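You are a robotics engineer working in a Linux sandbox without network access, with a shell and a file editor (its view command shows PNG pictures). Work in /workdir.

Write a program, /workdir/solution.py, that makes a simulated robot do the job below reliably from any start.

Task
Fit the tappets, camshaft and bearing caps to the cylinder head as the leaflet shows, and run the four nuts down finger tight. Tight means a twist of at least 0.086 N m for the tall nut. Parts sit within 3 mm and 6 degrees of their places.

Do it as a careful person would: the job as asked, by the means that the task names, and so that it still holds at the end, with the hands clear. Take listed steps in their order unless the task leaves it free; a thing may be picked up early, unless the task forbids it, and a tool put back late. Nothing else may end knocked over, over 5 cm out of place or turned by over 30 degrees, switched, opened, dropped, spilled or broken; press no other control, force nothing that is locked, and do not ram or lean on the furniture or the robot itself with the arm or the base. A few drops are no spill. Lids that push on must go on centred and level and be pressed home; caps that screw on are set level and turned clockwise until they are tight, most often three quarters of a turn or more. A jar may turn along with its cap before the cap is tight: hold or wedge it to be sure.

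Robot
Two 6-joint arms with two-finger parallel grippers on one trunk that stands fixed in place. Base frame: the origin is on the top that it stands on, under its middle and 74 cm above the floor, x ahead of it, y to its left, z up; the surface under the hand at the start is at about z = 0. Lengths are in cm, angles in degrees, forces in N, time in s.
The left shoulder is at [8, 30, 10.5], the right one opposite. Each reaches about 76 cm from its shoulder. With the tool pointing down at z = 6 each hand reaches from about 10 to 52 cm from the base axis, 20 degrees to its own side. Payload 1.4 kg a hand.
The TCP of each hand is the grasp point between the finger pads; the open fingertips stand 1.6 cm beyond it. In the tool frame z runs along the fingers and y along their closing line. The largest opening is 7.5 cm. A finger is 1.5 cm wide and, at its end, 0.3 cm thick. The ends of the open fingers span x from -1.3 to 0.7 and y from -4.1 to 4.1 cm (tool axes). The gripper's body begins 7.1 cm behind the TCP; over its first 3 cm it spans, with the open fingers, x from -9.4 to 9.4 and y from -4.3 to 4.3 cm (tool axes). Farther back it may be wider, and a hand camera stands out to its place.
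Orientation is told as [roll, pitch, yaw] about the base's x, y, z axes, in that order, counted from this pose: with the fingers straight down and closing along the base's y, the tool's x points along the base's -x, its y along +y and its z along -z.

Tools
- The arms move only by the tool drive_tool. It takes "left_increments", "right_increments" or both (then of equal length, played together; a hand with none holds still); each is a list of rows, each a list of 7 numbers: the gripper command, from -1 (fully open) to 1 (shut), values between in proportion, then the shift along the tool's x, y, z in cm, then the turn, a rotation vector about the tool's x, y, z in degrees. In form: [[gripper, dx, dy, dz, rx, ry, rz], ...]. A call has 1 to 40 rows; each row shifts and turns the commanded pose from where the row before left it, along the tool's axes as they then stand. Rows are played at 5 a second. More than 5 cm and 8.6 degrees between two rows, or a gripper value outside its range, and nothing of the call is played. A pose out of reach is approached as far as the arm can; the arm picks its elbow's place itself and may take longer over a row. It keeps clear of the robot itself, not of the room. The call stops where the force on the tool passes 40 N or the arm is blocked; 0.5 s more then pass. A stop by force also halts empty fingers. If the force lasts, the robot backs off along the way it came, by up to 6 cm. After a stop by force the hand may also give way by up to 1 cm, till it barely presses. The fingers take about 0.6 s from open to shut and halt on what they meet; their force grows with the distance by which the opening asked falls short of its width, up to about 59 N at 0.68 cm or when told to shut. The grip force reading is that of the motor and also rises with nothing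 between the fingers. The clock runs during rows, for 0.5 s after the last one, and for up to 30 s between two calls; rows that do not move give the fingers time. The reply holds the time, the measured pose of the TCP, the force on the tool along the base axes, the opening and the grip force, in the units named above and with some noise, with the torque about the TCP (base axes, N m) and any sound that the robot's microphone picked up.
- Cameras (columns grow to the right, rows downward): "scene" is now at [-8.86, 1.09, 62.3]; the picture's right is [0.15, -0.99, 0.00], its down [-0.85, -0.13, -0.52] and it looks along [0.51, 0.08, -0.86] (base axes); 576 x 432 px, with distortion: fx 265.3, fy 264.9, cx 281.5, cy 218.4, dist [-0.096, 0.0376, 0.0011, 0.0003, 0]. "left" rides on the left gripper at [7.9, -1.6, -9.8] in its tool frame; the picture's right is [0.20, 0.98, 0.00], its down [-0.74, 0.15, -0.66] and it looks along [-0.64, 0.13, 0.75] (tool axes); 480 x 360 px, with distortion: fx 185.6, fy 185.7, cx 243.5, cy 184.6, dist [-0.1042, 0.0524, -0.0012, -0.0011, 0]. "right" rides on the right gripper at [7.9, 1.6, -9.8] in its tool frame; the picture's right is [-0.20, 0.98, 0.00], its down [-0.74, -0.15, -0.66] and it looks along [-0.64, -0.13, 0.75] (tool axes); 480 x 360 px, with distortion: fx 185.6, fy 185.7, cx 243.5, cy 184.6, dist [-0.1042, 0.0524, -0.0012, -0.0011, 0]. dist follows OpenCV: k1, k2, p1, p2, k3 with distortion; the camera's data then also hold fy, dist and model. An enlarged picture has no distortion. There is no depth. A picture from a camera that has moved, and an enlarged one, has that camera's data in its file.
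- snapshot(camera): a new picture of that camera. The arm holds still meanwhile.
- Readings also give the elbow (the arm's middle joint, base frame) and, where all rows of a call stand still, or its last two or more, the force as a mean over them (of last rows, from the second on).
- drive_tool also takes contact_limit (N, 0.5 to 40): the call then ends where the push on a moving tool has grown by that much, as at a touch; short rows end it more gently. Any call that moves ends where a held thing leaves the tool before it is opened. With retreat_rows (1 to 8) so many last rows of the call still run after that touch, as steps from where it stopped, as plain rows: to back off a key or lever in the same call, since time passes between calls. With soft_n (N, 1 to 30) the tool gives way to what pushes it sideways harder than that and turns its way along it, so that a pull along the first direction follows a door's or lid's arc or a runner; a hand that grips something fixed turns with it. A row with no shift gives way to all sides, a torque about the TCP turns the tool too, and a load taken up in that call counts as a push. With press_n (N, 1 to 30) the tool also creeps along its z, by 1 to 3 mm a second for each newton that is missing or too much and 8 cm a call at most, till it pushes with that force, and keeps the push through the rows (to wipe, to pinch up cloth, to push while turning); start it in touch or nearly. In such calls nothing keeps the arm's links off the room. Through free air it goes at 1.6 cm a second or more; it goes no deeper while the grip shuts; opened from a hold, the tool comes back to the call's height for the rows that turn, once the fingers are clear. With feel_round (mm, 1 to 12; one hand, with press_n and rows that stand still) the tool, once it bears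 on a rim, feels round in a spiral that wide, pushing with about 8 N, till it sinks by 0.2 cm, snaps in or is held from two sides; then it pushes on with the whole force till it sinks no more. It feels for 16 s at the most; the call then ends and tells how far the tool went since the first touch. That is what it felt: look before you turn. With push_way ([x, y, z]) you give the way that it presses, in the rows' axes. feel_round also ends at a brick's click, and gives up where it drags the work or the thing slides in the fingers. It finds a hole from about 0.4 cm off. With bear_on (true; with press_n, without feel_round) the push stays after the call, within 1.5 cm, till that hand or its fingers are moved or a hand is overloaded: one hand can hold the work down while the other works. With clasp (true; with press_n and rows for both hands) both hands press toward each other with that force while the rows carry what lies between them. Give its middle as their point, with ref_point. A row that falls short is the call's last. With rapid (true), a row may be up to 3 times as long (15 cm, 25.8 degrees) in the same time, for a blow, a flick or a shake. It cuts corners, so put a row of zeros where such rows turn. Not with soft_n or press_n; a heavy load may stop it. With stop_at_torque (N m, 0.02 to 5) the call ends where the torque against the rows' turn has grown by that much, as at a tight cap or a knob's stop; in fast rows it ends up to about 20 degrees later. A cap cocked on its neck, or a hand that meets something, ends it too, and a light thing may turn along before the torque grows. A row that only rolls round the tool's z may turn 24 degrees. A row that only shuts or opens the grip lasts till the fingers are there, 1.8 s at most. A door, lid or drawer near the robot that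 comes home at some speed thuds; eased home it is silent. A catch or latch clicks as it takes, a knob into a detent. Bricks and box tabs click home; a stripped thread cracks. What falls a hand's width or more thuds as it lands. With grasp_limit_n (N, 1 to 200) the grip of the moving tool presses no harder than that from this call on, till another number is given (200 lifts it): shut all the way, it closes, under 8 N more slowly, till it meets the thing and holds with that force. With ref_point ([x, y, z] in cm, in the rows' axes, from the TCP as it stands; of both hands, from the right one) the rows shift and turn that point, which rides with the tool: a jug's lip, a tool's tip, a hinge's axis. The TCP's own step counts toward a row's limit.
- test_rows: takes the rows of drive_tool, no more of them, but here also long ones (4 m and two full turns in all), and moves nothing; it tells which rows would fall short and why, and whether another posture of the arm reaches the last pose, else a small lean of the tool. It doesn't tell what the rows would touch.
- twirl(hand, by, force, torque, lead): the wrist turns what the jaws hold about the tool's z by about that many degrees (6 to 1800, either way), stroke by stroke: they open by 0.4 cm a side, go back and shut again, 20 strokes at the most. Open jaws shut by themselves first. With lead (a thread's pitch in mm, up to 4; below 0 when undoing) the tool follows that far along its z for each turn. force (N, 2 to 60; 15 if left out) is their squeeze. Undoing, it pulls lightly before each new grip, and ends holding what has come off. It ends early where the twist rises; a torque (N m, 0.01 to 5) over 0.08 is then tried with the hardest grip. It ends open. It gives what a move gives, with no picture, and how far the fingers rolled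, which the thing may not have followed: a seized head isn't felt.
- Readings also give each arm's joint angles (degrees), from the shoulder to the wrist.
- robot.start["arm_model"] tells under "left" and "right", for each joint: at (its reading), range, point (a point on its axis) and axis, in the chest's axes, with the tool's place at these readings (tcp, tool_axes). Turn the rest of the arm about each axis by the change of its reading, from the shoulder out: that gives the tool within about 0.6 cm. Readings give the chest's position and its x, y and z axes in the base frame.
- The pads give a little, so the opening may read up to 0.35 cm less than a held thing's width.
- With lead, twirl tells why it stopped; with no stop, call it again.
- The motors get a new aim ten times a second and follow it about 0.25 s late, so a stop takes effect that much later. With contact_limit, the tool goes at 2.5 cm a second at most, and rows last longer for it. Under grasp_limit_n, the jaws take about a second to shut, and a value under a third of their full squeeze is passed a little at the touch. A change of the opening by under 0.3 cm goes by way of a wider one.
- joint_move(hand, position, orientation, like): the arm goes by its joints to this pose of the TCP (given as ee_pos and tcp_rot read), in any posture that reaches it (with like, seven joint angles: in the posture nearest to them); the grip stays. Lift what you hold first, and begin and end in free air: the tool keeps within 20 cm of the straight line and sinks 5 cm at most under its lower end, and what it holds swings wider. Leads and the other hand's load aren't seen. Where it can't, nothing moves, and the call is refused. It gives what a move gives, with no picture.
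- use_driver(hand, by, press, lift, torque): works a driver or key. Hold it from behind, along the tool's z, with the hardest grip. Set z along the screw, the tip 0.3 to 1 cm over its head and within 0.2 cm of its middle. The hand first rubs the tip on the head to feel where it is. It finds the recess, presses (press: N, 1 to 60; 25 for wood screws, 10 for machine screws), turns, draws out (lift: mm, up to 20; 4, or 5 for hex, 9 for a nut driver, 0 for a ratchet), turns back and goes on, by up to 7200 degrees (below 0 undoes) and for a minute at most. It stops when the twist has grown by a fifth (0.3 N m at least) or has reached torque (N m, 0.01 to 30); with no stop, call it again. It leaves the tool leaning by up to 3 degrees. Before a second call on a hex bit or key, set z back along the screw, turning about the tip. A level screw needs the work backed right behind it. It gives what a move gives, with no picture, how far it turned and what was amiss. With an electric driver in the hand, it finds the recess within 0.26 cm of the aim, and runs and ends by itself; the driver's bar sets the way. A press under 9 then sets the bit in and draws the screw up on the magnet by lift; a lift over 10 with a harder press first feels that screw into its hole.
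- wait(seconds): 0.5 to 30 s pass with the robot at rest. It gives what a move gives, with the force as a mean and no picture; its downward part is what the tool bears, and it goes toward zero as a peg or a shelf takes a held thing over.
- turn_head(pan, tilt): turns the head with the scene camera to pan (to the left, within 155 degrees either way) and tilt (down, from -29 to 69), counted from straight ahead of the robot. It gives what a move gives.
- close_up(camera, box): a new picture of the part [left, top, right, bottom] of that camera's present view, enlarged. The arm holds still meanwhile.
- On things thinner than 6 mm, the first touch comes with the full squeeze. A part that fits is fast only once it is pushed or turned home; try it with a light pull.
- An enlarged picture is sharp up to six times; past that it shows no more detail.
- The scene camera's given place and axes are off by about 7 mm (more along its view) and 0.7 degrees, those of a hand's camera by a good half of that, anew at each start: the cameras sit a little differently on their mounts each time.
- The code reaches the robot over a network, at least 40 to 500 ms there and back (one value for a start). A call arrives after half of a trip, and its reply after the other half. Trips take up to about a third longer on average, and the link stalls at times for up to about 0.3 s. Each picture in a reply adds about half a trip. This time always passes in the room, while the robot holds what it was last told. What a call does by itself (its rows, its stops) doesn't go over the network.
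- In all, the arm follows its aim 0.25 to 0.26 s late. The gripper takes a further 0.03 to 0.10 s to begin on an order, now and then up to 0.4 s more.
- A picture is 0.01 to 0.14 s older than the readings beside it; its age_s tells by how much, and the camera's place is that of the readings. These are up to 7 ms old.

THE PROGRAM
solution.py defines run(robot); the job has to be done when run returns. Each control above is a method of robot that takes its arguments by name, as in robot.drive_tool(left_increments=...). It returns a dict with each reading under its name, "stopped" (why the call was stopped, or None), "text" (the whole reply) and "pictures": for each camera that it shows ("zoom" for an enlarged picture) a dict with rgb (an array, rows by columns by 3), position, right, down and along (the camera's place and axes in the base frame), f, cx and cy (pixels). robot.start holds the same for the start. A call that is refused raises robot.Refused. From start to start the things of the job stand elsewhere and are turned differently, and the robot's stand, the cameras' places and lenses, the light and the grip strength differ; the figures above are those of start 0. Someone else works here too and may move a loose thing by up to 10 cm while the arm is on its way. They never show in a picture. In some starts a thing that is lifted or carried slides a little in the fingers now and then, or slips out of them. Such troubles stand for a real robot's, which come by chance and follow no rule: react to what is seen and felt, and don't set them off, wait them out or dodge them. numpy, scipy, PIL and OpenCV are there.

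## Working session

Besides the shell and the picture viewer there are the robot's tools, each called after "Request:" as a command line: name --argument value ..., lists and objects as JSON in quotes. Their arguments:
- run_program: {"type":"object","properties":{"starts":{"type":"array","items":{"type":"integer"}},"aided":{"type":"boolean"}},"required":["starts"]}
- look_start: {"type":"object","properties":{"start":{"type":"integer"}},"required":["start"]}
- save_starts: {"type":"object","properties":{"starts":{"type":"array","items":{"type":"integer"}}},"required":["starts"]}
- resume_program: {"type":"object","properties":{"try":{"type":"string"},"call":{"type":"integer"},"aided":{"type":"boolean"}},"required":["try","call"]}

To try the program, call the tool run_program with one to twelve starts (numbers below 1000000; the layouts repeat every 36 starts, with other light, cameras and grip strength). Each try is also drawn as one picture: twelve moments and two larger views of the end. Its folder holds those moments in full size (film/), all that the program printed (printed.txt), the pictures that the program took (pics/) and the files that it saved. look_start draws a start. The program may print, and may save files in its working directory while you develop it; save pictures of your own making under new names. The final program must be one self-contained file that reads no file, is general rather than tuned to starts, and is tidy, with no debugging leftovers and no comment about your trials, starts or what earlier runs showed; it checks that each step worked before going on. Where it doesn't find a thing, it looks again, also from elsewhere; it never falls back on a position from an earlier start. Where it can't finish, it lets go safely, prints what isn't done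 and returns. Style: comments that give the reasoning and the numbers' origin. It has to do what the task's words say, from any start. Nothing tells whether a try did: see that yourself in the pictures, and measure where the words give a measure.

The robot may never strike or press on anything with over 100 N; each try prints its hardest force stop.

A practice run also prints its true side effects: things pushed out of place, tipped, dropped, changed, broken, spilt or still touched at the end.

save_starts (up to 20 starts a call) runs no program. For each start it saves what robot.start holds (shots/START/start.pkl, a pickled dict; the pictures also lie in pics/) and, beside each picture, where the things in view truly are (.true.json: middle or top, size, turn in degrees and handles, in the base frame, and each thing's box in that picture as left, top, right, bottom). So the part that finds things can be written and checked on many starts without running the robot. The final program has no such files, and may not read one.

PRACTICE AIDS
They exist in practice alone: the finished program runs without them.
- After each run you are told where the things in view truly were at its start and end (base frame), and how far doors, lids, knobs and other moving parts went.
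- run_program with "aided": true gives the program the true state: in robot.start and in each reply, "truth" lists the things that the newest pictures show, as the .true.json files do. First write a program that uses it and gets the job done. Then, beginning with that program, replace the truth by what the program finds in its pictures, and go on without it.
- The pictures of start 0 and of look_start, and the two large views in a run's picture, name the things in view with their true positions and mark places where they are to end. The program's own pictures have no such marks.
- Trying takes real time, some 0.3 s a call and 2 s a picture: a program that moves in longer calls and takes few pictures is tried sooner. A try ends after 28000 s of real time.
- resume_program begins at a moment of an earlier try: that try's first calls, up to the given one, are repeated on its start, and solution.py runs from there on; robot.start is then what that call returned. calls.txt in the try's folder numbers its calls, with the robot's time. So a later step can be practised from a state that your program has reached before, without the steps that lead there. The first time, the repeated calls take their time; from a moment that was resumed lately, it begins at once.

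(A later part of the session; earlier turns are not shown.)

```bash
cd /workdir && cat src/j_job.py src/k_nuts.py
```

```text
# ---------------------------------------------------------------- handling the parts

class Place:
    """Where a part belongs, in the head's axes. It begins to go in at `entry` above that, and is let go at `drop`."""

    def __init__(self, name, model, point, entry, drop=0.0):
        self.name, self.model, self.seat, self.entry, self.drop = name, model, pose(point), entry, drop


NUT_SEAT = 11.8  # the top of a seated cap
NUT_SET = STUD_TOP - 0.4  # a nut slides this far onto its stud before the thread takes
PITCH = 0.125
CAMSHAFT_WEIGHT = 5.3
# Where to try next when a part does not go in: the bores and holes catch from about 1.5 mm off.
PROBES = np.r_[[(0, 0, 0)] * 2, ring_points((0, 0, 0), 0.15, 6)]


class Handler(Planner):
    """Picks parts up, fits them and sets them down, checking each by sight."""

    def lose(self, part, why):
        """Give up on where a part is, so that it is looked for. A nut on its thread can't have gone anywhere."""
        if part.threaded:
            return Trouble(why)
        if part.handled:
            self.lost[part.model] = part.pose
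        if part.arm:
            part.arm.load, part.arm.weight = None, 0.0
        else:
            self.doubted.append(part)
        self.parts.remove(part)
        return Trouble(why)

    def sight(self, arm, part, prior, *rounds):
        """Correct a part's pose by a close-up from a hand's camera, and tell whether it showed there.

        Each round is a reach in cm and the turns of the part to try; a later one is for when the match is poor.
        """
        view = self.eyes[arm.side].zoom(corners_of(part.solids()), rounds[-1][0] + 0.2, 0.6)
        screens = self.screens(view, part)
        model = plain(part.model) if part.arm or part.askew or self.on_head(part.pose) else part.model
        fit = other = Fit(inv(view.pose) @ part.pose)
        for reach, turns in rounds:
            if fit.score < 0.75:
                guesses = [part.pose @ T for T in turns]
                fit = best_of([fit, self.fit_part(view, model, guesses, reach, screens, prior, any_roll=reach > 1)])
        self.shown(view, model, fit, screens, "held" if part.arm else "", part.pose)  # dev
        unsure = model.flip is not None and part.sure < 0.25
        if unsure:
            A = adjoint(model.flip)
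            other = self.fit_part(view, model, [view.pose @ fit.T @ model.flip], 0.5, screens, A.T @ prior @ A)
            self.shown(view, model, other, screens, "flipped %.2f" % (part.sure + fit.merit - other.merit))  # dev
        # A bright tappet mirrors what is round it, so it may match less well than the other parts do.
        if best_of([fit, other]).merit < (0.45 if part.model is self.large else 0.5):
            return False
        part.sure += unsure * (fit.merit - other.merit)
        T = view.pose @ (other if part.sure < 0 else fit).T
        if part.arm:
            self.carry(arm, part, inv(arm.tool()) @ T)
        else:
            part.rests = T
        if part.sure < 0:
            part.sure = -part.sure
            raise Trouble(f"the {model.name} is the other way up")
        return True

    def locate(self, arm, part, reach):
        """Find a resting part anew, for someone may have moved it."""
        yaws = (0, -20, 20) if reach > 0.7 and part.model is self.nut and self.upright(part) else (0,)
        tilt = 3 if part.askew or self.on_head(part.pose) else 0.7
        prior = prior_at(part.pose, (1, 1, 0.3), (tilt, tilt, 6), part.model.middle)
        if not self.sight(arm, part, prior, (reach, [flat_pose(0, 0, 0, yaw) for yaw in yaws])):
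            raise self.lose(part, f"a {part.model.name} is not where it should be")

    def check_hold(self, arm, part):
        """See how the part sits in the fingers. It can only slide and pivot between them."""
        if arm.opening < 1.0:
            raise self.lose(part, f"the {part.model.name} slipped out of the fingers")
        pads = inv(part.held) @ pose(0.7 * Z)
        pivots = [pads @ pose(R=about(Y, angle)) @ inv(pads) for angle in (0, -10, 10, -20, 20, -35, 35)]
        prior = prior_at(part.held, (0.4, 0.1, 0.4), (1.5, 5, 1.5), pads[:3, 3])
        if not self.sight(arm, part, prior, (0.5, pivots[:1]), (0.9, pivots)):
            raise Trouble(f"the {part.model.name} does not show in the fingers")

    def carry(self, arm, part, held):
        part.arm, part.held, part.place, part.askew, part.handled = arm, held, None, False, True
        arm.load = balls_of(part.model, 0.8)
        arm.load[:, :3] = apply(held, arm.load[:, :3])
        arm.weight, arm.weight_at = CAMSHAFT_WEIGHT * (part.model is self.camshaft), apply(held, 2 * Y)

    def pick(self, part, move):
        arm, grasp, model = move.arm, move.grasp, part.model
        arm.grip(move.opening, 2, grasp_limit_n=200)
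        arm.travel(arm.posture(drawn_back(part.pose @ grasp, RISE)), self.obstacles(arm))
        for height, reach in ((1.5, 2.0), (0.0, 0.6)):
            self.locate(arm, part, reach)
            q = arm.posture(part.pose @ grasp)
            if arm.chain.room(q) < 0.5 or arm.gaps(q, self.obstacles(arm, part), tips=0.8) < -0.3:
                raise Trouble(f"no room for the hand at the {model.name}")
            target = drawn_back(part.pose @ grasp, height)
            if arm.straight(target) or np.linalg.norm((arm.tool() - target)[:3, 3]) > 0.9:
                raise Trouble(f"the hand met something at the {model.name}")
        self.say(arm, "down", part.pose @ grasp)  # dev
        arm.grip(0, 5)
        self.say(arm, "shut", part.pose @ grasp)  # dev
        if not 0.5 < move.opening - arm.opening < WIDE + 0.5 or arm.opening < 1.0:
            raise Trouble(f"the fingers did not get the {model.name}")
        # The closing fingers have squared the part up and centred it; a nut may have been caught by its corners.
        held = inv(arm.tool()) @ part.pose @ move.turn
        middle = apply(held, move.hold[:3, 3])
        held = pose(middle * [1, 0, 1], turn(np.cross(held[:3, :3] @ move.hold[:3, 1], Y))) @ pose(-middle) @ held
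        self.carry(arm, part, held @ flat_pose(0, 0, 0, 30 * (model is self.nut and arm.opening > 1.78)))
        arm.straight(up(arm.tool(), RISE - 0.5))
        self.say(arm, "lifted")  # dev
        self.check_hold(arm, part)

    def let_go(self, arm, part):
        """Open and draw back: straight up on the head, and out from under the part on the mat."""
        part.rests, part.arm, arm.load = part.pose, None, None
        arm.unload()
        arm.grip(arm.opening + NARROW, 3)
        back = nudge(arm.tool(), [0, 0, -2.2, 0, 0, 0])
        if not self.on_head(part.pose) and np.isfinite(reach_costs(arm, back)) and arm.gaps(arm.posture(back), self.obstacles(arm, part)) > 0.5:
            arm.straight(back, 0.5)
            arm.straight(up(arm.tool(), 1.5))
        else:
            arm.straight(drawn_back(arm.tool(), RISE - 1))

    def hold_costs(self, arm, part, ends):
        """What it costs to bring the part, as it is really held, to each of the poses."""
        tools = np.asarray(ends) @ inv(part.held)
        costs = reach_costs(arm, tools)
        near = np.isfinite(costs)
        costs[near] += room_costs(arm, tools[near], arm.opening + NARROW, self.obstacles(arm), 0.3)
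        return costs

    def set_down(self, arm, part, wish=None, outcome=None):
        """Put the held part on the mat at the wished pose, from which it falls to the outcome; else on a near spot."""
        if wish is None or self.hold_costs(arm, part, [wish])[0] == np.inf:
            lies = part.model.waits if part.model is self.camshaft else [lie for lie, _ in part.model.lies]
            ends, kinds = self.slots(part, 200, lies)
            ends = ends[:, None] @ part.model.grips.turns
            costs = self.hold_costs(arm, part, ends) + np.linalg.norm(ends[..., :3, 3] - part.pose[:3, 3], axis=-1) / 20
            costs += MOVE * kinds[:, None] * (part.model is not self.camshaft)
            if costs.min() == np.inf:
                raise Trouble(f"no spot to put the {part.model.name} down")
            wish, outcome = ends[np.unravel_index(costs.argmin(), costs.shape)], None
        arm.travel(arm.posture(up(wish @ inv(part.held), RISE - 1)), self.obstacles(arm))
        self.check_hold(arm, part)
        arm.straight(up(wish @ inv(part.held), 0.9))
        arm.lower(up(wish @ inv(part.held), -0.1))
        self.say(arm, "set down", wish @ inv(part.held))  # dev
        self.let_go(arm, part)
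        part.rests = wish if outcome is None else outcome
        self.locate(arm, part, 2.0)

    def head_near(self, arm, T):
        """The head as this hand's camera sees it round a pose: what is left of the arm's errors cancels in it."""
        head = self.sight_head(arm, apply(self.head, T[:3, 3]))
        return self.head if head is None else head  # where fitted parts hide it, the calibration has to do

    def insert(self, arm, part, place, seat):
        """Bring the held part to its seat (head's axes). It goes in freely or not at all, so it is never forced."""
        arm.travel(arm.posture(up(self.head @ seat @ inv(part.held), place.entry + 2)), self.obstacles(arm), 1.2)
        for probe in PROBES:
            self.check_hold(arm, part)
            if self.hold_costs(arm, part, [up(self.head @ seat, place.drop + 0.4)])[0] == np.inf:
                raise Trouble(f"the {part.model.name} has shifted too far in the fingers")
            arm.straight(up(self.head_near(arm, seat) @ seat @ inv(part.held), place.entry + 0.7))
            tool = pose(probe) @ self.head_near(arm, seat) @ seat @ inv(part.held)
            arm.land(up(tool, place.entry + 0.4), tries=4)
            self.say(arm, "hover", up(tool, place.entry + 0.4))  # dev
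            short = arm.lower(up(tool, place.entry - 0.7))
            self.say(arm, "peck", up(tool, place.entry))  # dev
            if short < 0.42:
                break
            arm.push(up(tool, -1.0), up(tool, 1.8))
        else:
            raise Trouble(f"the {part.model.name} does not go in")
        depth = -0.15
        if place.drop:  # the fingers must stay clear of the bore's rim, so a tappet slides the last bit by itself
            heights = np.arange(0, place.entry, 0.05)
            depth = heights[np.argmax(arm.gaps(arm.posture(np.array([up(tool, h) for h in heights])), self.obstacles(arm)) > 0.15)]
        arm.lower(up(tool, depth))
        self.say(arm, "seat", up(tool, depth))  # dev
        self.let_go(arm, part)
        part.rests = self.head @ seat

    def seen_on_head(self, arm, part, place):
        """A part's pose in the head's axes, both seen from one posture; and the head as that arm has it."""
        head = self.head_near(arm, place.seat)
        part.rests = head @ inv(self.head) @ part.rests
        self.locate(arm, part, 0.8)
        seen = inv(head) @ part.rests
        # One camera tells distance only to about 3 mm, so within that the part is taken to be over its place.
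        ray = unit(seen[:3, 3] - apply(inv(head), self.eyes[arm.side].where()[:3, 3]))
        along = (place.seat - seen)[:2, 3] @ ray[:2] / (ray[:2] @ ray[:2] + 0.1)
        seen = pose(np.clip(along, -0.3, 0.3) * ray) @ seen
        part.rests = self.head @ seen
        return seen, head

    def check_seat(self, arm, part, place):
        """The part counts as fitted if it is seen well within the task's 3 mm and 6 degrees."""
        seen, _ = self.seen_on_head(arm, part, place)
        turns = part.model.grips.turns
        off = min((gap(place.seat @ turn, seen) for turn in turns), key=lambda d: np.linalg.norm(d[3:]))
        off[5] *= len(turns) <= 2  # tappets and nuts may be turned any way
        self.note("   seat off", off[:3], np.degrees(off[3:]), truth=part)  # dev
        if np.linalg.norm(off[:3]) > 0.25 or np.linalg.norm(off[3:]) > np.radians(4.5):
            raise Trouble(f"the {part.model.name} does not sit in its place")
        part.place = place

    def bring(self, part, move, place=None, outcome=None):
        """Make a move. It ends in the place if there is one and the real hold allows it, otherwise on the mat."""
        self.note("move", part.model.name, move.arm.side, move.cost, part.pose[:3, 3], place.name if place else move.end[:3, 3], "lean", angle_between(move.hold[:3, 2], -Z), move.arm.posture(part.pose @ move.grasp).round(), move.arm.posture(move.end @ move.hold).round())  # dev
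        self.pick(part, move)
        if place:
            seats = place.seat @ part.model.grips.turns
            costs = self.hold_costs(move.arm, part, up(self.head @ seats, place.drop + 0.4))
            if costs.min() < np.inf:
                self.insert(move.arm, part, place, seats[costs.argmin()])
                self.check_seat(move.arm, part, place)
                return
        self.set_down(move.arm, part, None if place else move.end, outcome)


# ---------------------------------------------------------------- running the nuts down

# The squeeze is the torque limit: a hexagon cams the fingers apart at no less than the squeeze times its side,
# 15 N x 0.98 cm = 0.147 N m, and with the pads' friction at about 0.22 N m. The task asks for 0.086 N m.
NUT_GRIP = 15.0
NUT_OPEN = 2.6  # clears the corners, 1.96 cm apart, as the fingers swing back


class Fitter(Handler):
    """Runs the nuts down. The wrist can't point straight down this high, so the leaning hand swings round the stud."""

    def choose_stroke(self, nut, spans):
        """The arm, the tool's pose on the nut at a stroke's start, and which of the spans (degrees) it has room for."""
        best = (np.inf,)
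        holds = up(self.nut.grips.holds, 0.1)
        tools = yaws(15)[None] @ holds[:, None]
        low = up(nut.pose, NUT_SEAT - nut.pose[2, 3])
        for arm in self.arms.values():
            costs = np.maximum(reach_costs(arm, nut.pose @ tools), reach_costs(arm, low @ tools))
            near = np.isfinite(costs)
            if near.any():
                solids = self.obstacles(arm, nut, parked(self.other(arm)))
                costs[near] += room_costs(arm, low @ tools[near], NUT_OPEN, solids)
            costs += self.nut.grips.efforts[:, None] + self.rng.uniform(0, 0.5 * self.setbacks, costs.shape)
            costs += 0.5 * (np.abs(arm.q - parked(arm)).max() < 3)  # the hand that is out anyway goes first
            for span in spans:
                worst = np.max([np.roll(costs, k, 1) for k in range(span // 15 + 1)], axis=0)[:, ::4] + 240 / span
                hold, start = np.unravel_index(worst.argmin(), worst.shape)
                if worst.min() < best[0]:
                    best = (worst.min(), arm, tools[hold, 4 * start], span)
        if best[0] == np.inf:
            raise Trouble("no hand has room to turn a nut")
        self.note("stroke", best[0], best[1].side, best[3], best[1].posture(nut.pose @ best[2]))  # dev
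        return best[1:]

    def follow_nut(self, arm, nut):
        """Look at a nut on its stud, and give its pose as this arm has it."""
        seen, head = self.seen_on_head(arm, nut, nut.place)
        self.note("   nut", seen[:3, 3] - nut.place.seat[:3, 3], yaw_of(seen[:3, 0]), angle_between(seen[:3, 2], Z), truth=nut)  # dev
        if np.linalg.norm((seen - nut.place.seat)[:2, 3]) > 0.3 or angle_between(seen[:3, 2], Z) > 8:
            nut.place = nut.place if nut.threaded else None
            raise Trouble("a nut does not sit on its stud")
        seen = flat_pose(*nut.place.seat[:2, 3], seen[2, 3], yaw_of(seen[:3, 0]))
        nut.rests = self.head @ seen
        return head @ seen

    def reach_nut(self, arm, nut, grasp):
        """Bring the open fingers round the nut, and give its pose as this arm has it."""
        self.park(self.other(arm))
        arm.grip(Nut.across + WIDE, 2)
        arm.travel(arm.posture(up(nut.pose @ grasp, 2.5)), self.obstacles(arm), 1.2)
        T = self.follow_nut(arm, nut)
        arm.straight(up(T @ grasp, 1.2))
        arm.land(T @ grasp, 0.1, 3)
        if np.linalg.norm((arm.tool() - T @ grasp)[:3, 3]) > 0.5:
            raise Trouble("the hand met something at a nut")
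        return T

    def swing(self, arm, T, grasp, start, end, pitch=0.0, **options):
        """Swing the hand round the nut at T, between two angles that count clockwise."""
        angles = np.linspace(start, end, 2 + abs(end - start) // 8)[1:]
        tools = np.array([T @ flat_pose(0, 0, -pitch * angle / 360, -angle) @ grasp for angle in angles])
        return arm.glide(arm.posture(tools), **options)

    def leave_nut(self, arm, nut):
        arm.grip(NUT_OPEN, 2)
        arm.straight(up(arm.tool(), 2.5))
        self.follow_nut(arm, nut)

    def run_down(self, nut):
        """Turn the nut stroke by stroke until the twist rises, with a look at it after every second turn."""
        arm, grasp, span = self.choose_stroke(nut, (120, 60))
        T = self.reach_nut(arm, nut, grasp)
        while not nut.snug:
            before = nut.pose[2, 3]
            for _ in range(720 // span):
                arm.grip(0, 4, grasp_limit_n=NUT_GRIP)
                self.say(arm, "grip", T @ grasp)  # dev
                nut.snug = self.swing(arm, T, grasp, 0, span, PITCH, stop_at_torque=0.15) or arm.opening > Nut.across + 0.06
                if nut.snug:
                    self.say(arm, "snug")  # dev
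                    break
                arm.grip(NUT_OPEN, 2)
                T, nut.rests = (up(at, -PITCH * span / 360) for at in (T, nut.rests))
                self.swing(arm, T, grasp, span, 0)
            else:
                T = self.follow_nut(arm, nut)
                nut.threaded |= nut.pose[2, 3] < NUT_SET - PITCH
                if nut.pose[2, 3] > before - PITCH / 2:
                    nut.place = nut.place if nut.threaded else None  # where the thread has not taken, it is set on anew
                    raise Trouble("a nut does not run down")
        self.leave_nut(arm, nut)

    def tighten(self, nut):
        """A last short stroke. The nut is tight if it forces the fingers apart, stays behind them and is seen to be down."""
        arm, grasp, _ = self.choose_stroke(nut, (30,))
        T = self.reach_nut(arm, nut, grasp)
        arm.grip(0, 5, grasp_limit_n=NUT_GRIP)
        before, opening = nut.pose, arm.opening
        self.swing(arm, T, grasp, 0, 22)
        forced = arm.opening - opening
        self.say(arm, "proved %.2f" % forced)  # dev
        self.leave_nut(arm, nut)
        turned = wrap(yaw_of(before[:3, 0]) - yaw_of(nut.pose[:3, 0]), 60)
        self.note("   turned", turned)  # dev
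        if forced < 0.05 or turned > 16:
            nut.snug = turned < 20 and nut.pose[2, 3] < NUT_SEAT + 0.2
            raise Trouble("a nut still turns")
        if nut.pose[2, 3] > NUT_SEAT + 0.2:
            raise Trouble("a nut is stiff before it is down")
        nut.tight = True
```

```bash
cd /workdir && cat src/l_seek.py src/m_run.py devtail.py inj.py
```

```text
# ---------------------------------------------------------------- parts that have fallen onto something

class Seeker(Fitter):
    """Finds a lost part that does not lie level on the bare mat: by what has changed, and then from two sides."""

    def __init__(self, robot):
        super().__init__(robot)
        self.before = None  # head and rest from the pole, before the present part was taken up

    def head_view(self):
        return self.eyes["scene"].zoom(corners_of(moved(self.head_model.bulk + rest_solids(), self.head)), 1.0)

    def supports(self):
        return self.fixtures() + [s for part in self.parts for s in part.solids()]

    def changes(self):
        """The patches on and round the head that look different now, and that no known part explains."""
        view, before = self.head_view(), self.before
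        pixels = before.pixel(view.ray(grid_of(view)) @ view.read[:3, :3].T @ before.read[:3, :3])
        ratio = np.log((view.soft(1.0) + 20) / (before.colours(pixels, 1.0) + 20))
        changed = (np.abs(ratio - np.median(ratio, (0, 1))).max(-1) > 0.12) & before.inside(pixels)
        green = greenness(view)
        changed &= green < np.percentile(green, 95) - 0.15  # neither the mat that a part has bared, nor shadows on it
        changed &= ~silhouette(view, [s for part in self.parts if not part.place for s in part.solids()], 0.3)
        changed = cv2.morphologyEx(changed.astype(np.uint8), cv2.MORPH_CLOSE, np.ones((9, 9)))
        return patches_of(view, cv2.morphologyEx(changed, cv2.MORPH_OPEN, np.ones((3, 3))), self.supports())

    def candidates(self, model, rounds, reach, patch=None):
        """A close-up from the pole, and in it the likeliest poses from some rounds of guesses, with their merits."""
        view = self.eyes["scene"].zoom(apply(rounds[0][0], corners_of(model.solids)), reach + 1.5)
        found = []
        for guesses in rounds:
            fit = self.fit_part(view, plain(model), guesses, reach, self.screens(view),
                                lambda T: prior_at(T, (1 + reach, 1 + reach, 2.5), 15, model.middle), 5)
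            overlap = 1.0
            if patch:
                shape = silhouette(patch.view, moved(model.solids, view.pose @ fit.T))
                overlap = (shape & patch.mask).sum() / max(min(shape.sum(), patch.mask.sum()), 1)
            found.append((fit.merit * min(1.0, overlap / 0.6), view.pose @ fit.T))
            self.shown(view, plain(model), fit, self.screens(view), f"fallen rank merit {found[-1][0]:.2f} overlap {overlap:.2f}")  # dev
        found.sort(key=lambda entry: -entry[0])
        return found[0][0], view, [T for merit, T in found if merit > max(0.45, 0.8 * found[0][0])]

    def candidates_in(self, patch, model):
        """First as the part would lie on something level, then at random; a long one lies along the patch."""
        yaw = patch.yaw if min(model.length, patch.length) > 5 else None
        rounds = [[T[:3, :3] for T in self.lies_at(model, rank, (0, 0, 0), yaw)] for rank in range(len(model.lies))]
        for _ in range(4):
            if yaw is None:
                rounds.append(Rotation.random(60, self.rng).as_matrix())
            else:
                along = spin(1, self.rng.normal(0, 150 / model.length, 30)) @ spin(0, self.rng.uniform(0, 360, 30))
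                way = self.rng.normal(yaw, 6, 30) + self.rng.choice([0, 180], 30)
                rounds.append(spin(2, way) @ along @ about(Z, -90 * (model is self.camshaft)))
        rounds = [[pose(patch.middle, R) @ pose(-model.middle) for R in turns] for turns in rounds]
        return self.candidates(model, rounds, 1 + min(abs(model.length - patch.length), 12) / 2, patch)

    def candidates_under(self, last):
        """The camshaft is too long to tumble: it comes down much as it was held."""
        falls = np.arange(0, 20, 0.5)[:, None, None] * -Z
        gaps = clearance(apply(last, balls_of(self.camshaft, 1.5)[:, :3]) + falls, 0.0, self.supports())
        middle = last[:3, 3] + falls[np.argmax(gaps < 0), 0]
        tilts = self.rng.normal(0, 1, (4, 10, 3)) * np.radians([0, 3, 6, 9])[:, None, None]
        return self.candidates(self.camshaft, [[pose(middle, turn(tilt) @ last[:3, :3]) for tilt in some] for some in tilts], 5.0)

    def confirm(self, model, far, candidates):
        """The pole's view tells distance poorly. A hand looks across its line of sight, wherever on that the part
        would be borne by something, and what it finds has to hold in both views. Gives that arm and the part."""
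        ray = unit(apply(candidates[0], model.middle) - far.pose[:3, 3])
        shifts = np.outer(np.linspace(-1, 1, 13), np.clip(25 / model.length, 1.5, 6) * ray)
        balls, rounds = balls_of(model, 0.8)[:, :3], []
        for T in candidates:
            gaps = clearance(apply(T, balls) + shifts[:, None], 0.0, self.supports())
            borne = shifts[(gaps > -1.5) & (gaps < 0.7)]  # a bore is 1.3 cm deep
            rounds += [[pose(shift) @ T for shift in borne]] if len(borne) else []
        guesses = sum(rounds, [])
        along = np.linspace(-6, 6, 5)[:, None] * Y * (model is self.camshaft)
        screens = moved(self.head_model.solids + rest_solids(), self.head) + [s for part in self.parts for s in part.solids()]
        for _ in range(2 if guesses else 0):
            points = np.concatenate([apply(T, model.middle + along) for T in guesses])
            self.unknown = ANY_PART + [s for T in guesses for s in moved(model.solids, T)]
            arm = self.go_and_see(points, screens, lambda rays: np.linalg.norm(np.cross(rays, ray), axis=1) / (rays ** 2).sum(1), (4, 16))
            if arm is None:
                break
            head = self.head_near(arm, inv(self.head) @ guesses[0])
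            view = self.eyes[arm.side].zoom(points, min(model.length / 2, 4) + 1, 0.6)
            view.pose = self.head @ inv(head) @ view.pose
            found = []
            for some in rounds:
                fit = self.fit_part(view, plain(model), some, 0.8, self.screens(view),
                                    lambda T: prior_at(inv(far.pose) @ view.pose @ T, (0.3, 0.3, 1.5), 8, model.middle), 6)
                again = self.fit_part(far, plain(model), [view.pose @ fit.T], 0.4, self.screens(far), prior_of(0.3, 2))
                found.append((min(fit.merit, again.merit + 0.1), view.pose @ fit.T))
                self.shown(view, plain(model), fit, self.screens(view), "confirm %.2f" % again.merit, candidates[0])  # dev
            merit, T = max(found, key=lambda entry: entry[0])
            if merit > 0.58:
                if model is self.nut and T[2, 2] < 0:  # a nut is the same either way up
                    T = T @ pose(model.height * Z, about(Y, 180))
                self.parts.append(Part(model, T, askew=True))
                self.note("confirmed", self.parts[-1].middle, angle_between(T[:3, 2], Z), truth=self.parts[-1])  # dev
                return arm, self.parts[-1]
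            self.park(arm)
        return None, None

    def search_fallen(self, model, places):
        """A part may also have fallen into one of the open places, and is then left there if it sits right."""
        patches = self.changes()[:3] + self.patches(self.eyes["scene"].snapshot())[:3]
        self.note("patches", *[(patch.middle, round(patch.area, 1), round(patch.length, 1)) for patch in patches])  # dev
        found = [self.candidates_in(patch, model) for patch in patches]
        if model is self.camshaft:
            found.append(self.candidates_under(self.lost.get(model, self.head @ REST)))
        for _, view, candidates in sorted(found, key=lambda entry: -entry[0])[:3]:
            arm, part = self.confirm(model, view, candidates) if candidates else (None, None)
            self.unknown = ANY_PART
            if part:
                for place in places:
                    if place.model is model and np.linalg.norm(apply(self.head @ place.seat, model.middle) - part.middle) < 0.5:
                        self.check_seat(arm, part, place)
                self.park(arm)
                return


# ---------------------------------------------------------------- the job

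class Job(Seeker):
    """The leaflet's steps in their order, each tried anew after a setback."""

    def __init__(self, robot):
        super().__init__(robot)
        # A tappet's foot enters at the rim, the camshaft's journals at the saddles' edges, a cap at the studs' tips.
        self.places = [Place(f"the {model.name} at {y} cm", model, (0, y, DECK), RIM - DECK, 0.45)
                       for model, ys in ((self.large, (-2.4, 2.4)), (self.small, (-9.6, 9.6))) for y in ys]
        self.places.append(Place("the camshaft", self.camshaft, (0, 0, 10.0), 1.5))
        self.places += [Place(f"the cap at {y} cm", self.cap, (0, y, TOWER_TOP), STUD_TOP - TOWER_TOP) for y in (-TOWER_Y, TOWER_Y)]
        self.places += [Place(f"the nut at {x}, {y} cm", self.nut, (x, y, NUT_SET), STUD_TOP - NUT_SET)
                        for x in (-STUD_X, STUD_X) for y in (-TOWER_Y, TOWER_Y)]
        self.calibrated = []

    def open_places(self):
        return [place for place in self.places if not any(part.place is place for part in self.parts)]

    def loose_nuts(self):
        return [part for part in self.parts if part.model is self.nut and part.place and not part.tight]

    def get_ready(self):
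        for arm in self.arms.values():
            self.park(arm)
        if self.calibration is None:
            self.find_head()
        if self.leaflet is None:
            self.find_room()
        for arm in self.arms.values():
            if arm not in self.calibrated:
                self.calibrate(arm)
                self.calibrated.append(arm)
                self.park(arm)

    def fit_next(self):
        """One move toward the leaflet's first open step: the cheapest pairing of its parts and places."""
        for arm in self.arms.values():
            self.park(arm)
        self.calibration.solve()
        if self.before is None or not self.setbacks:
            self.before = self.head_view()
        model = self.open_places()[0].model
        places = [place for place in self.open_places() if place.model is model]
        parts = [part for part in self.parts if part.model is model and not part.place]
        if not parts:
            raise Trouble(f"a {model.name} is not to be found")
        for part in parts:
            if not self.upright(part):
                move, outcome = self.plan_righting(part)
                if move is None:
                    raise self.lose(part, f"no hand can stand the {model.name} up")
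                self.bring(part, move, None, outcome)
                return
        goals = [up(self.head @ place.seat, place.drop) for place in places]
        moves = [[self.plan(part, model.grips, [goal]) for goal in goals] for part in parts]
        costs = np.array([[move.cost if move else 3 * MOVE + 3 for move in row] for row in moves])
        i, j = min(zip(*linear_sum_assignment(costs)), key=lambda pair: costs[pair])
        move = moves[i][j] if costs[i, j] < 2 * MOVE + 2 else self.plan_with_stops(parts[i], goals[j])
        if move is None:
            raise self.lose(parts[i], f"no hand can bring the {model.name}")
        self.bring(parts[i], move, None if move.goal is None else places[j])

    def recover(self):
        """Get the hands empty and clear of everything."""
        for arm in self.arms.values():
            part = next((part for part in self.parts if part.arm is arm), None)
            if part:
                arm.grip(0, 3)
            if part and arm.opening < 1.0:
                self.lose(part, "")
                part = None
            if np.abs(arm.q - parked(arm)).max() < 3:
                continue
            if not part and arm.asked < 1:
                arm.grip(arm.opening + NARROW, 3)
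            if arm.gaps(arm.q, self.obstacles(arm), load=arm.load) < 2:
                rises = [h for h in (RISE, 3, 2, 1) if arm.chain.room(arm.posture(up(arm.tool(), h))) > 0.5]
                arm.straight(up(arm.tool(), max(rises, default=0)))
            arm.settle(arm.tool(), 0.2, 2)
            if part:
                self.set_down(arm, part)

    def step(self):
        if len(self.calibrated) < 2:
            self.get_ready()
        if self.unknown or (self.missing() and self.setbacks):
            self.survey()
            for model in self.missing():
                if model in self.lost or self.setbacks > 1:
                    self.search_fallen(model, self.open_places())
            self.search_hidden()
            self.unknown = []
            self.surveyed()  # dev
        if not self.loose_nuts():
            self.fit_next()
        elif self.loose_nuts()[0].snug:
            self.tighten(self.loose_nuts()[0])
        else:
            self.run_down(self.loose_nuts()[0])

    def work(self):
        upset, done = False, 0
        while (self.open_places() or self.loose_nuts()) and self.setbacks < 8:
            try:
                if upset:
                    self.recover()
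                upset = False
                self.step()
            except (Trouble, self.robot.Refused) as trouble:
                print(f"Setback: {trouble}.")
                self.troubled()  # dev
                upset, self.setbacks = True, self.setbacks + 1
            progress = sum(bool(part.place) + part.tight for part in self.parts)
            if progress > done:
                done, self.setbacks, self.doubted = progress, 0, []

    def finish(self):
        try:
            if self.setbacks:
                self.recover()
            for arm in self.arms.values():
                self.park(arm)
        except (Trouble, self.robot.Refused) as trouble:
            print(f"The hands could not be drawn back: {trouble}.")
        undone = [place.name + " is not fitted" for place in self.open_places()]
        undone += [nut.place.name + " is not tight" for nut in self.loose_nuts()]
        print("Not done: " + "; ".join(undone) + "." if undone else "All parts are fitted and the four nuts are tight.")


def run(robot):
    job = Job(robot)
    job.work()
    job.finish()


# ---- development tail (not part of the final program)
import pickle as _pickle, time as _time, os as _os, traceback as _tb
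cv2.setNumThreads(1)
np.set_printoptions(precision=2,suppress=True,linewidth=220,floatmode='fixed',sign=' ')
_log=open('dev.txt','w'); _print=print
def print(*a,**k):
    _print(*a,file=_log,flush=True)
    if a and str(a[0]).startswith(('Not done','All parts','real ','The hands')): _print(str(a[0])[:200])
def _pack(r):
    r=dict(r)
    if r.get('pictures'):
        r['pictures']={k:dict(p,rgb=cv2.imencode('.png',np.asarray(p['rgb']),[cv2.IMWRITE_PNG_COMPRESSION,1])[1]) for k,p in r['pictures'].items()}
    return r
class Recorder:
    def __init__(s,robot):
        s._robot=robot; s.start=robot.start; s.Refused=robot.Refused; s.count=0; s.things={}; s.last=robot.start; s.truth=robot.start.get('truth') or []; s.alltruth=list(s.truth)
        s.file=open('log.pkl','wb'); s.put(('start',{},_pack(robot.start)))
    def put(s,x): _pickle.dump(x,s.file); s.file.flush()
    def __getattr__(s,name):
        f=getattr(s._robot,name)
        def call(**kw):
            r=f(**kw); s.count+=1; s.put((name,kw,_pack(r)))
            if r.get('pictures') and 'truth' in r: s.truth=r['truth']; s.alltruth+=r['truth']
            if 'time_s' in r: s.last=r
            if name=='drive_tool' and s.extra(): print('  ',s.count,'!!',s.extra())
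            return r
        return call
    def extra(s): return [l for l in s.last['text'].split('\n') if l and not l.startswith(('time_s','left_','right_','chest','head pan')) and 'allow a turn' not in l]
def _note(s,*a,truth=None):
    t=''
    if truth is not None:
        m=apply(truth.pose,truth.model.middle)
        t=[(t['name'][:7],t['centre'],t['yaw'],t['tilt']) for t in s.robot.truth if truth.model.name.split()[-1] in t['name'] and np.linalg.norm(np.array(t['centre'])-m)<2.2]
    print(s.robot.count,'t%.0f'%s.robot.last['time_s'],*['%.2f'%x if isinstance(x,float) else x for x in a],t,flush=True)
def _shown(s,view,model,fit,screens,note='',guess=None):
    name=getattr(model,'name',type(model).__name__)
    s.robot.put(('fit',s.robot.count,dict(name=name,note=note,T=fit.T,pose=view.pose,score=fit.score,count=fit.count,screens=[(x.corners,x.planes) for x in screens],plain=getattr(model,'outline',None) is ANY)))
    if name=='Head': guess=s.head
    g=''
    if guess is not None:
        d=gap(guess,view.pose@fit.T); g='%s %s'%(d[:3],np.degrees(d[3:]))
    print('    ',s.robot.count,view.eye.name,'sees',name,note,'%.2f'%fit.score,fit.count,g)
def _say(s,arm,what,T=None,twist=False):
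    e='' if T is None else 'err %s %s'%((arm.tool()-T)[:3,3],np.degrees(gap(T,arm.tool())[3:]))
    if twist: e+=' twist %.3f M %s'%(np.linalg.solve(arm.chain.jacobian(arm.q).T,STIFFNESS*(arm.aim-arm.q))[5]/100,arm.moment)
    print('  ',s.robot.count,what,e,'F',arm.force.round(0),'op',arm.opening,s.robot.last[arm.side+'_finger_force'])
def _surveyed(s):
    s.note('survey: missing',[m.name for m in s.missing()],'head',s.head[:2,3],yaw_of(s.head[:3,0]),'cpu',_time.process_time())
    for p in s.parts:
        if p.place: continue
        m=apply(p.pose,p.model.middle); T=[t for t in s.robot.alltruth if p.model.name.split()[-1] in t['name'] and (p.model.name.split()[0] in t['name'])]
        t=min(T,key=lambda t:np.linalg.norm(m-t['centre'])) if T else None
        print('     ',p.model.name,m,'yaw %.0f tilt %.0f'%(yaw_of(p.pose[:3,1]),angle_between(p.pose[:3,2],Z)),t and (m-t['centre'],t['yaw'],t['tilt']))
def _troubled(s):
    s.note('TROUBLE at',[f.name for f in _tb.extract_tb(__import__('sys').exc_info()[2])][1:],[(a.side,a.tool()[:3,3]) for a in s.arms.values()])
Cell.note=_note; Cell.shown=_shown; Cell.say=_say; Cell.surveyed=_surveyed; Cell.troubled=_troubled
_run=run
def run(robot):
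    t=_time.time()
    try: _run(Recorder(robot))
    finally: print('real %.0f cpu %.0f'%(_time.time()-t,_time.process_time()))


# ---- dev: open the fingers at random moments, to practise finding fallen parts
import zlib as _z
_DROP=0.6; _FUSES=[0,1,1,1,1,2,3]; _SKIP_NUTS=True
_carry=Handler.carry
def carry(s,arm,part,held):
    if not hasattr(s,'dice'): s.dice=np.random.default_rng(_z.crc32(np.asarray(s.robot.start['pictures']['scene']['rgb']).tobytes())+_SEED); s.tried=set()
    if arm.load is None:
        key=sum(bool(p.place) for p in s.parts)
        arm.fuse=int(s.dice.choice(_FUSES)) if key not in s.tried and s.dice.random()<_DROP else None
        arm.dice=s.dice; arm.what=part.model.name; s.tried.add(key)
    _carry(s,arm,part,held)
Handler.carry=carry
_drive=Arm.drive
def drive(s,aims,openings=None,step=3.0,**o):
    if s.load is not None and getattr(s,'fuse',None) is not None:
        s.fuse-=1
        if s.fuse<0:
            s.fuse=None; way=np.array([s.aim]+list(aims)); t=(1-s.dice.random()**2*0.9)*(len(way)-1); k=min(int(t),len(way)-2)
            _drive(s,list(way[1:k+1])+[way[k]+(t-k)*(way[k+1]-way[k])],None,step,**o)
            load,s.load=s.load,None; s.aim=s.aim-(s.command(s.q)-s.q)*0.5; s.weight=0.0
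            print('   INJECT drop',s.what,'at',s.tool()[:3,3],flush=True)
            _drive(s,[s.aim]*3,[s.opening+1.6]*3); _drive(s,[s.aim]*3,[0]*3); s.load=load
            raise Trouble("a part slipped out of the fingers")
    return _drive(s,aims,openings,step,**o)
Arm.drive=drive
if _SKIP_NUTS:
    def run_down(s,nut): nut.tight=True
    Fitter.run_down=run_down
_SEED=0
```

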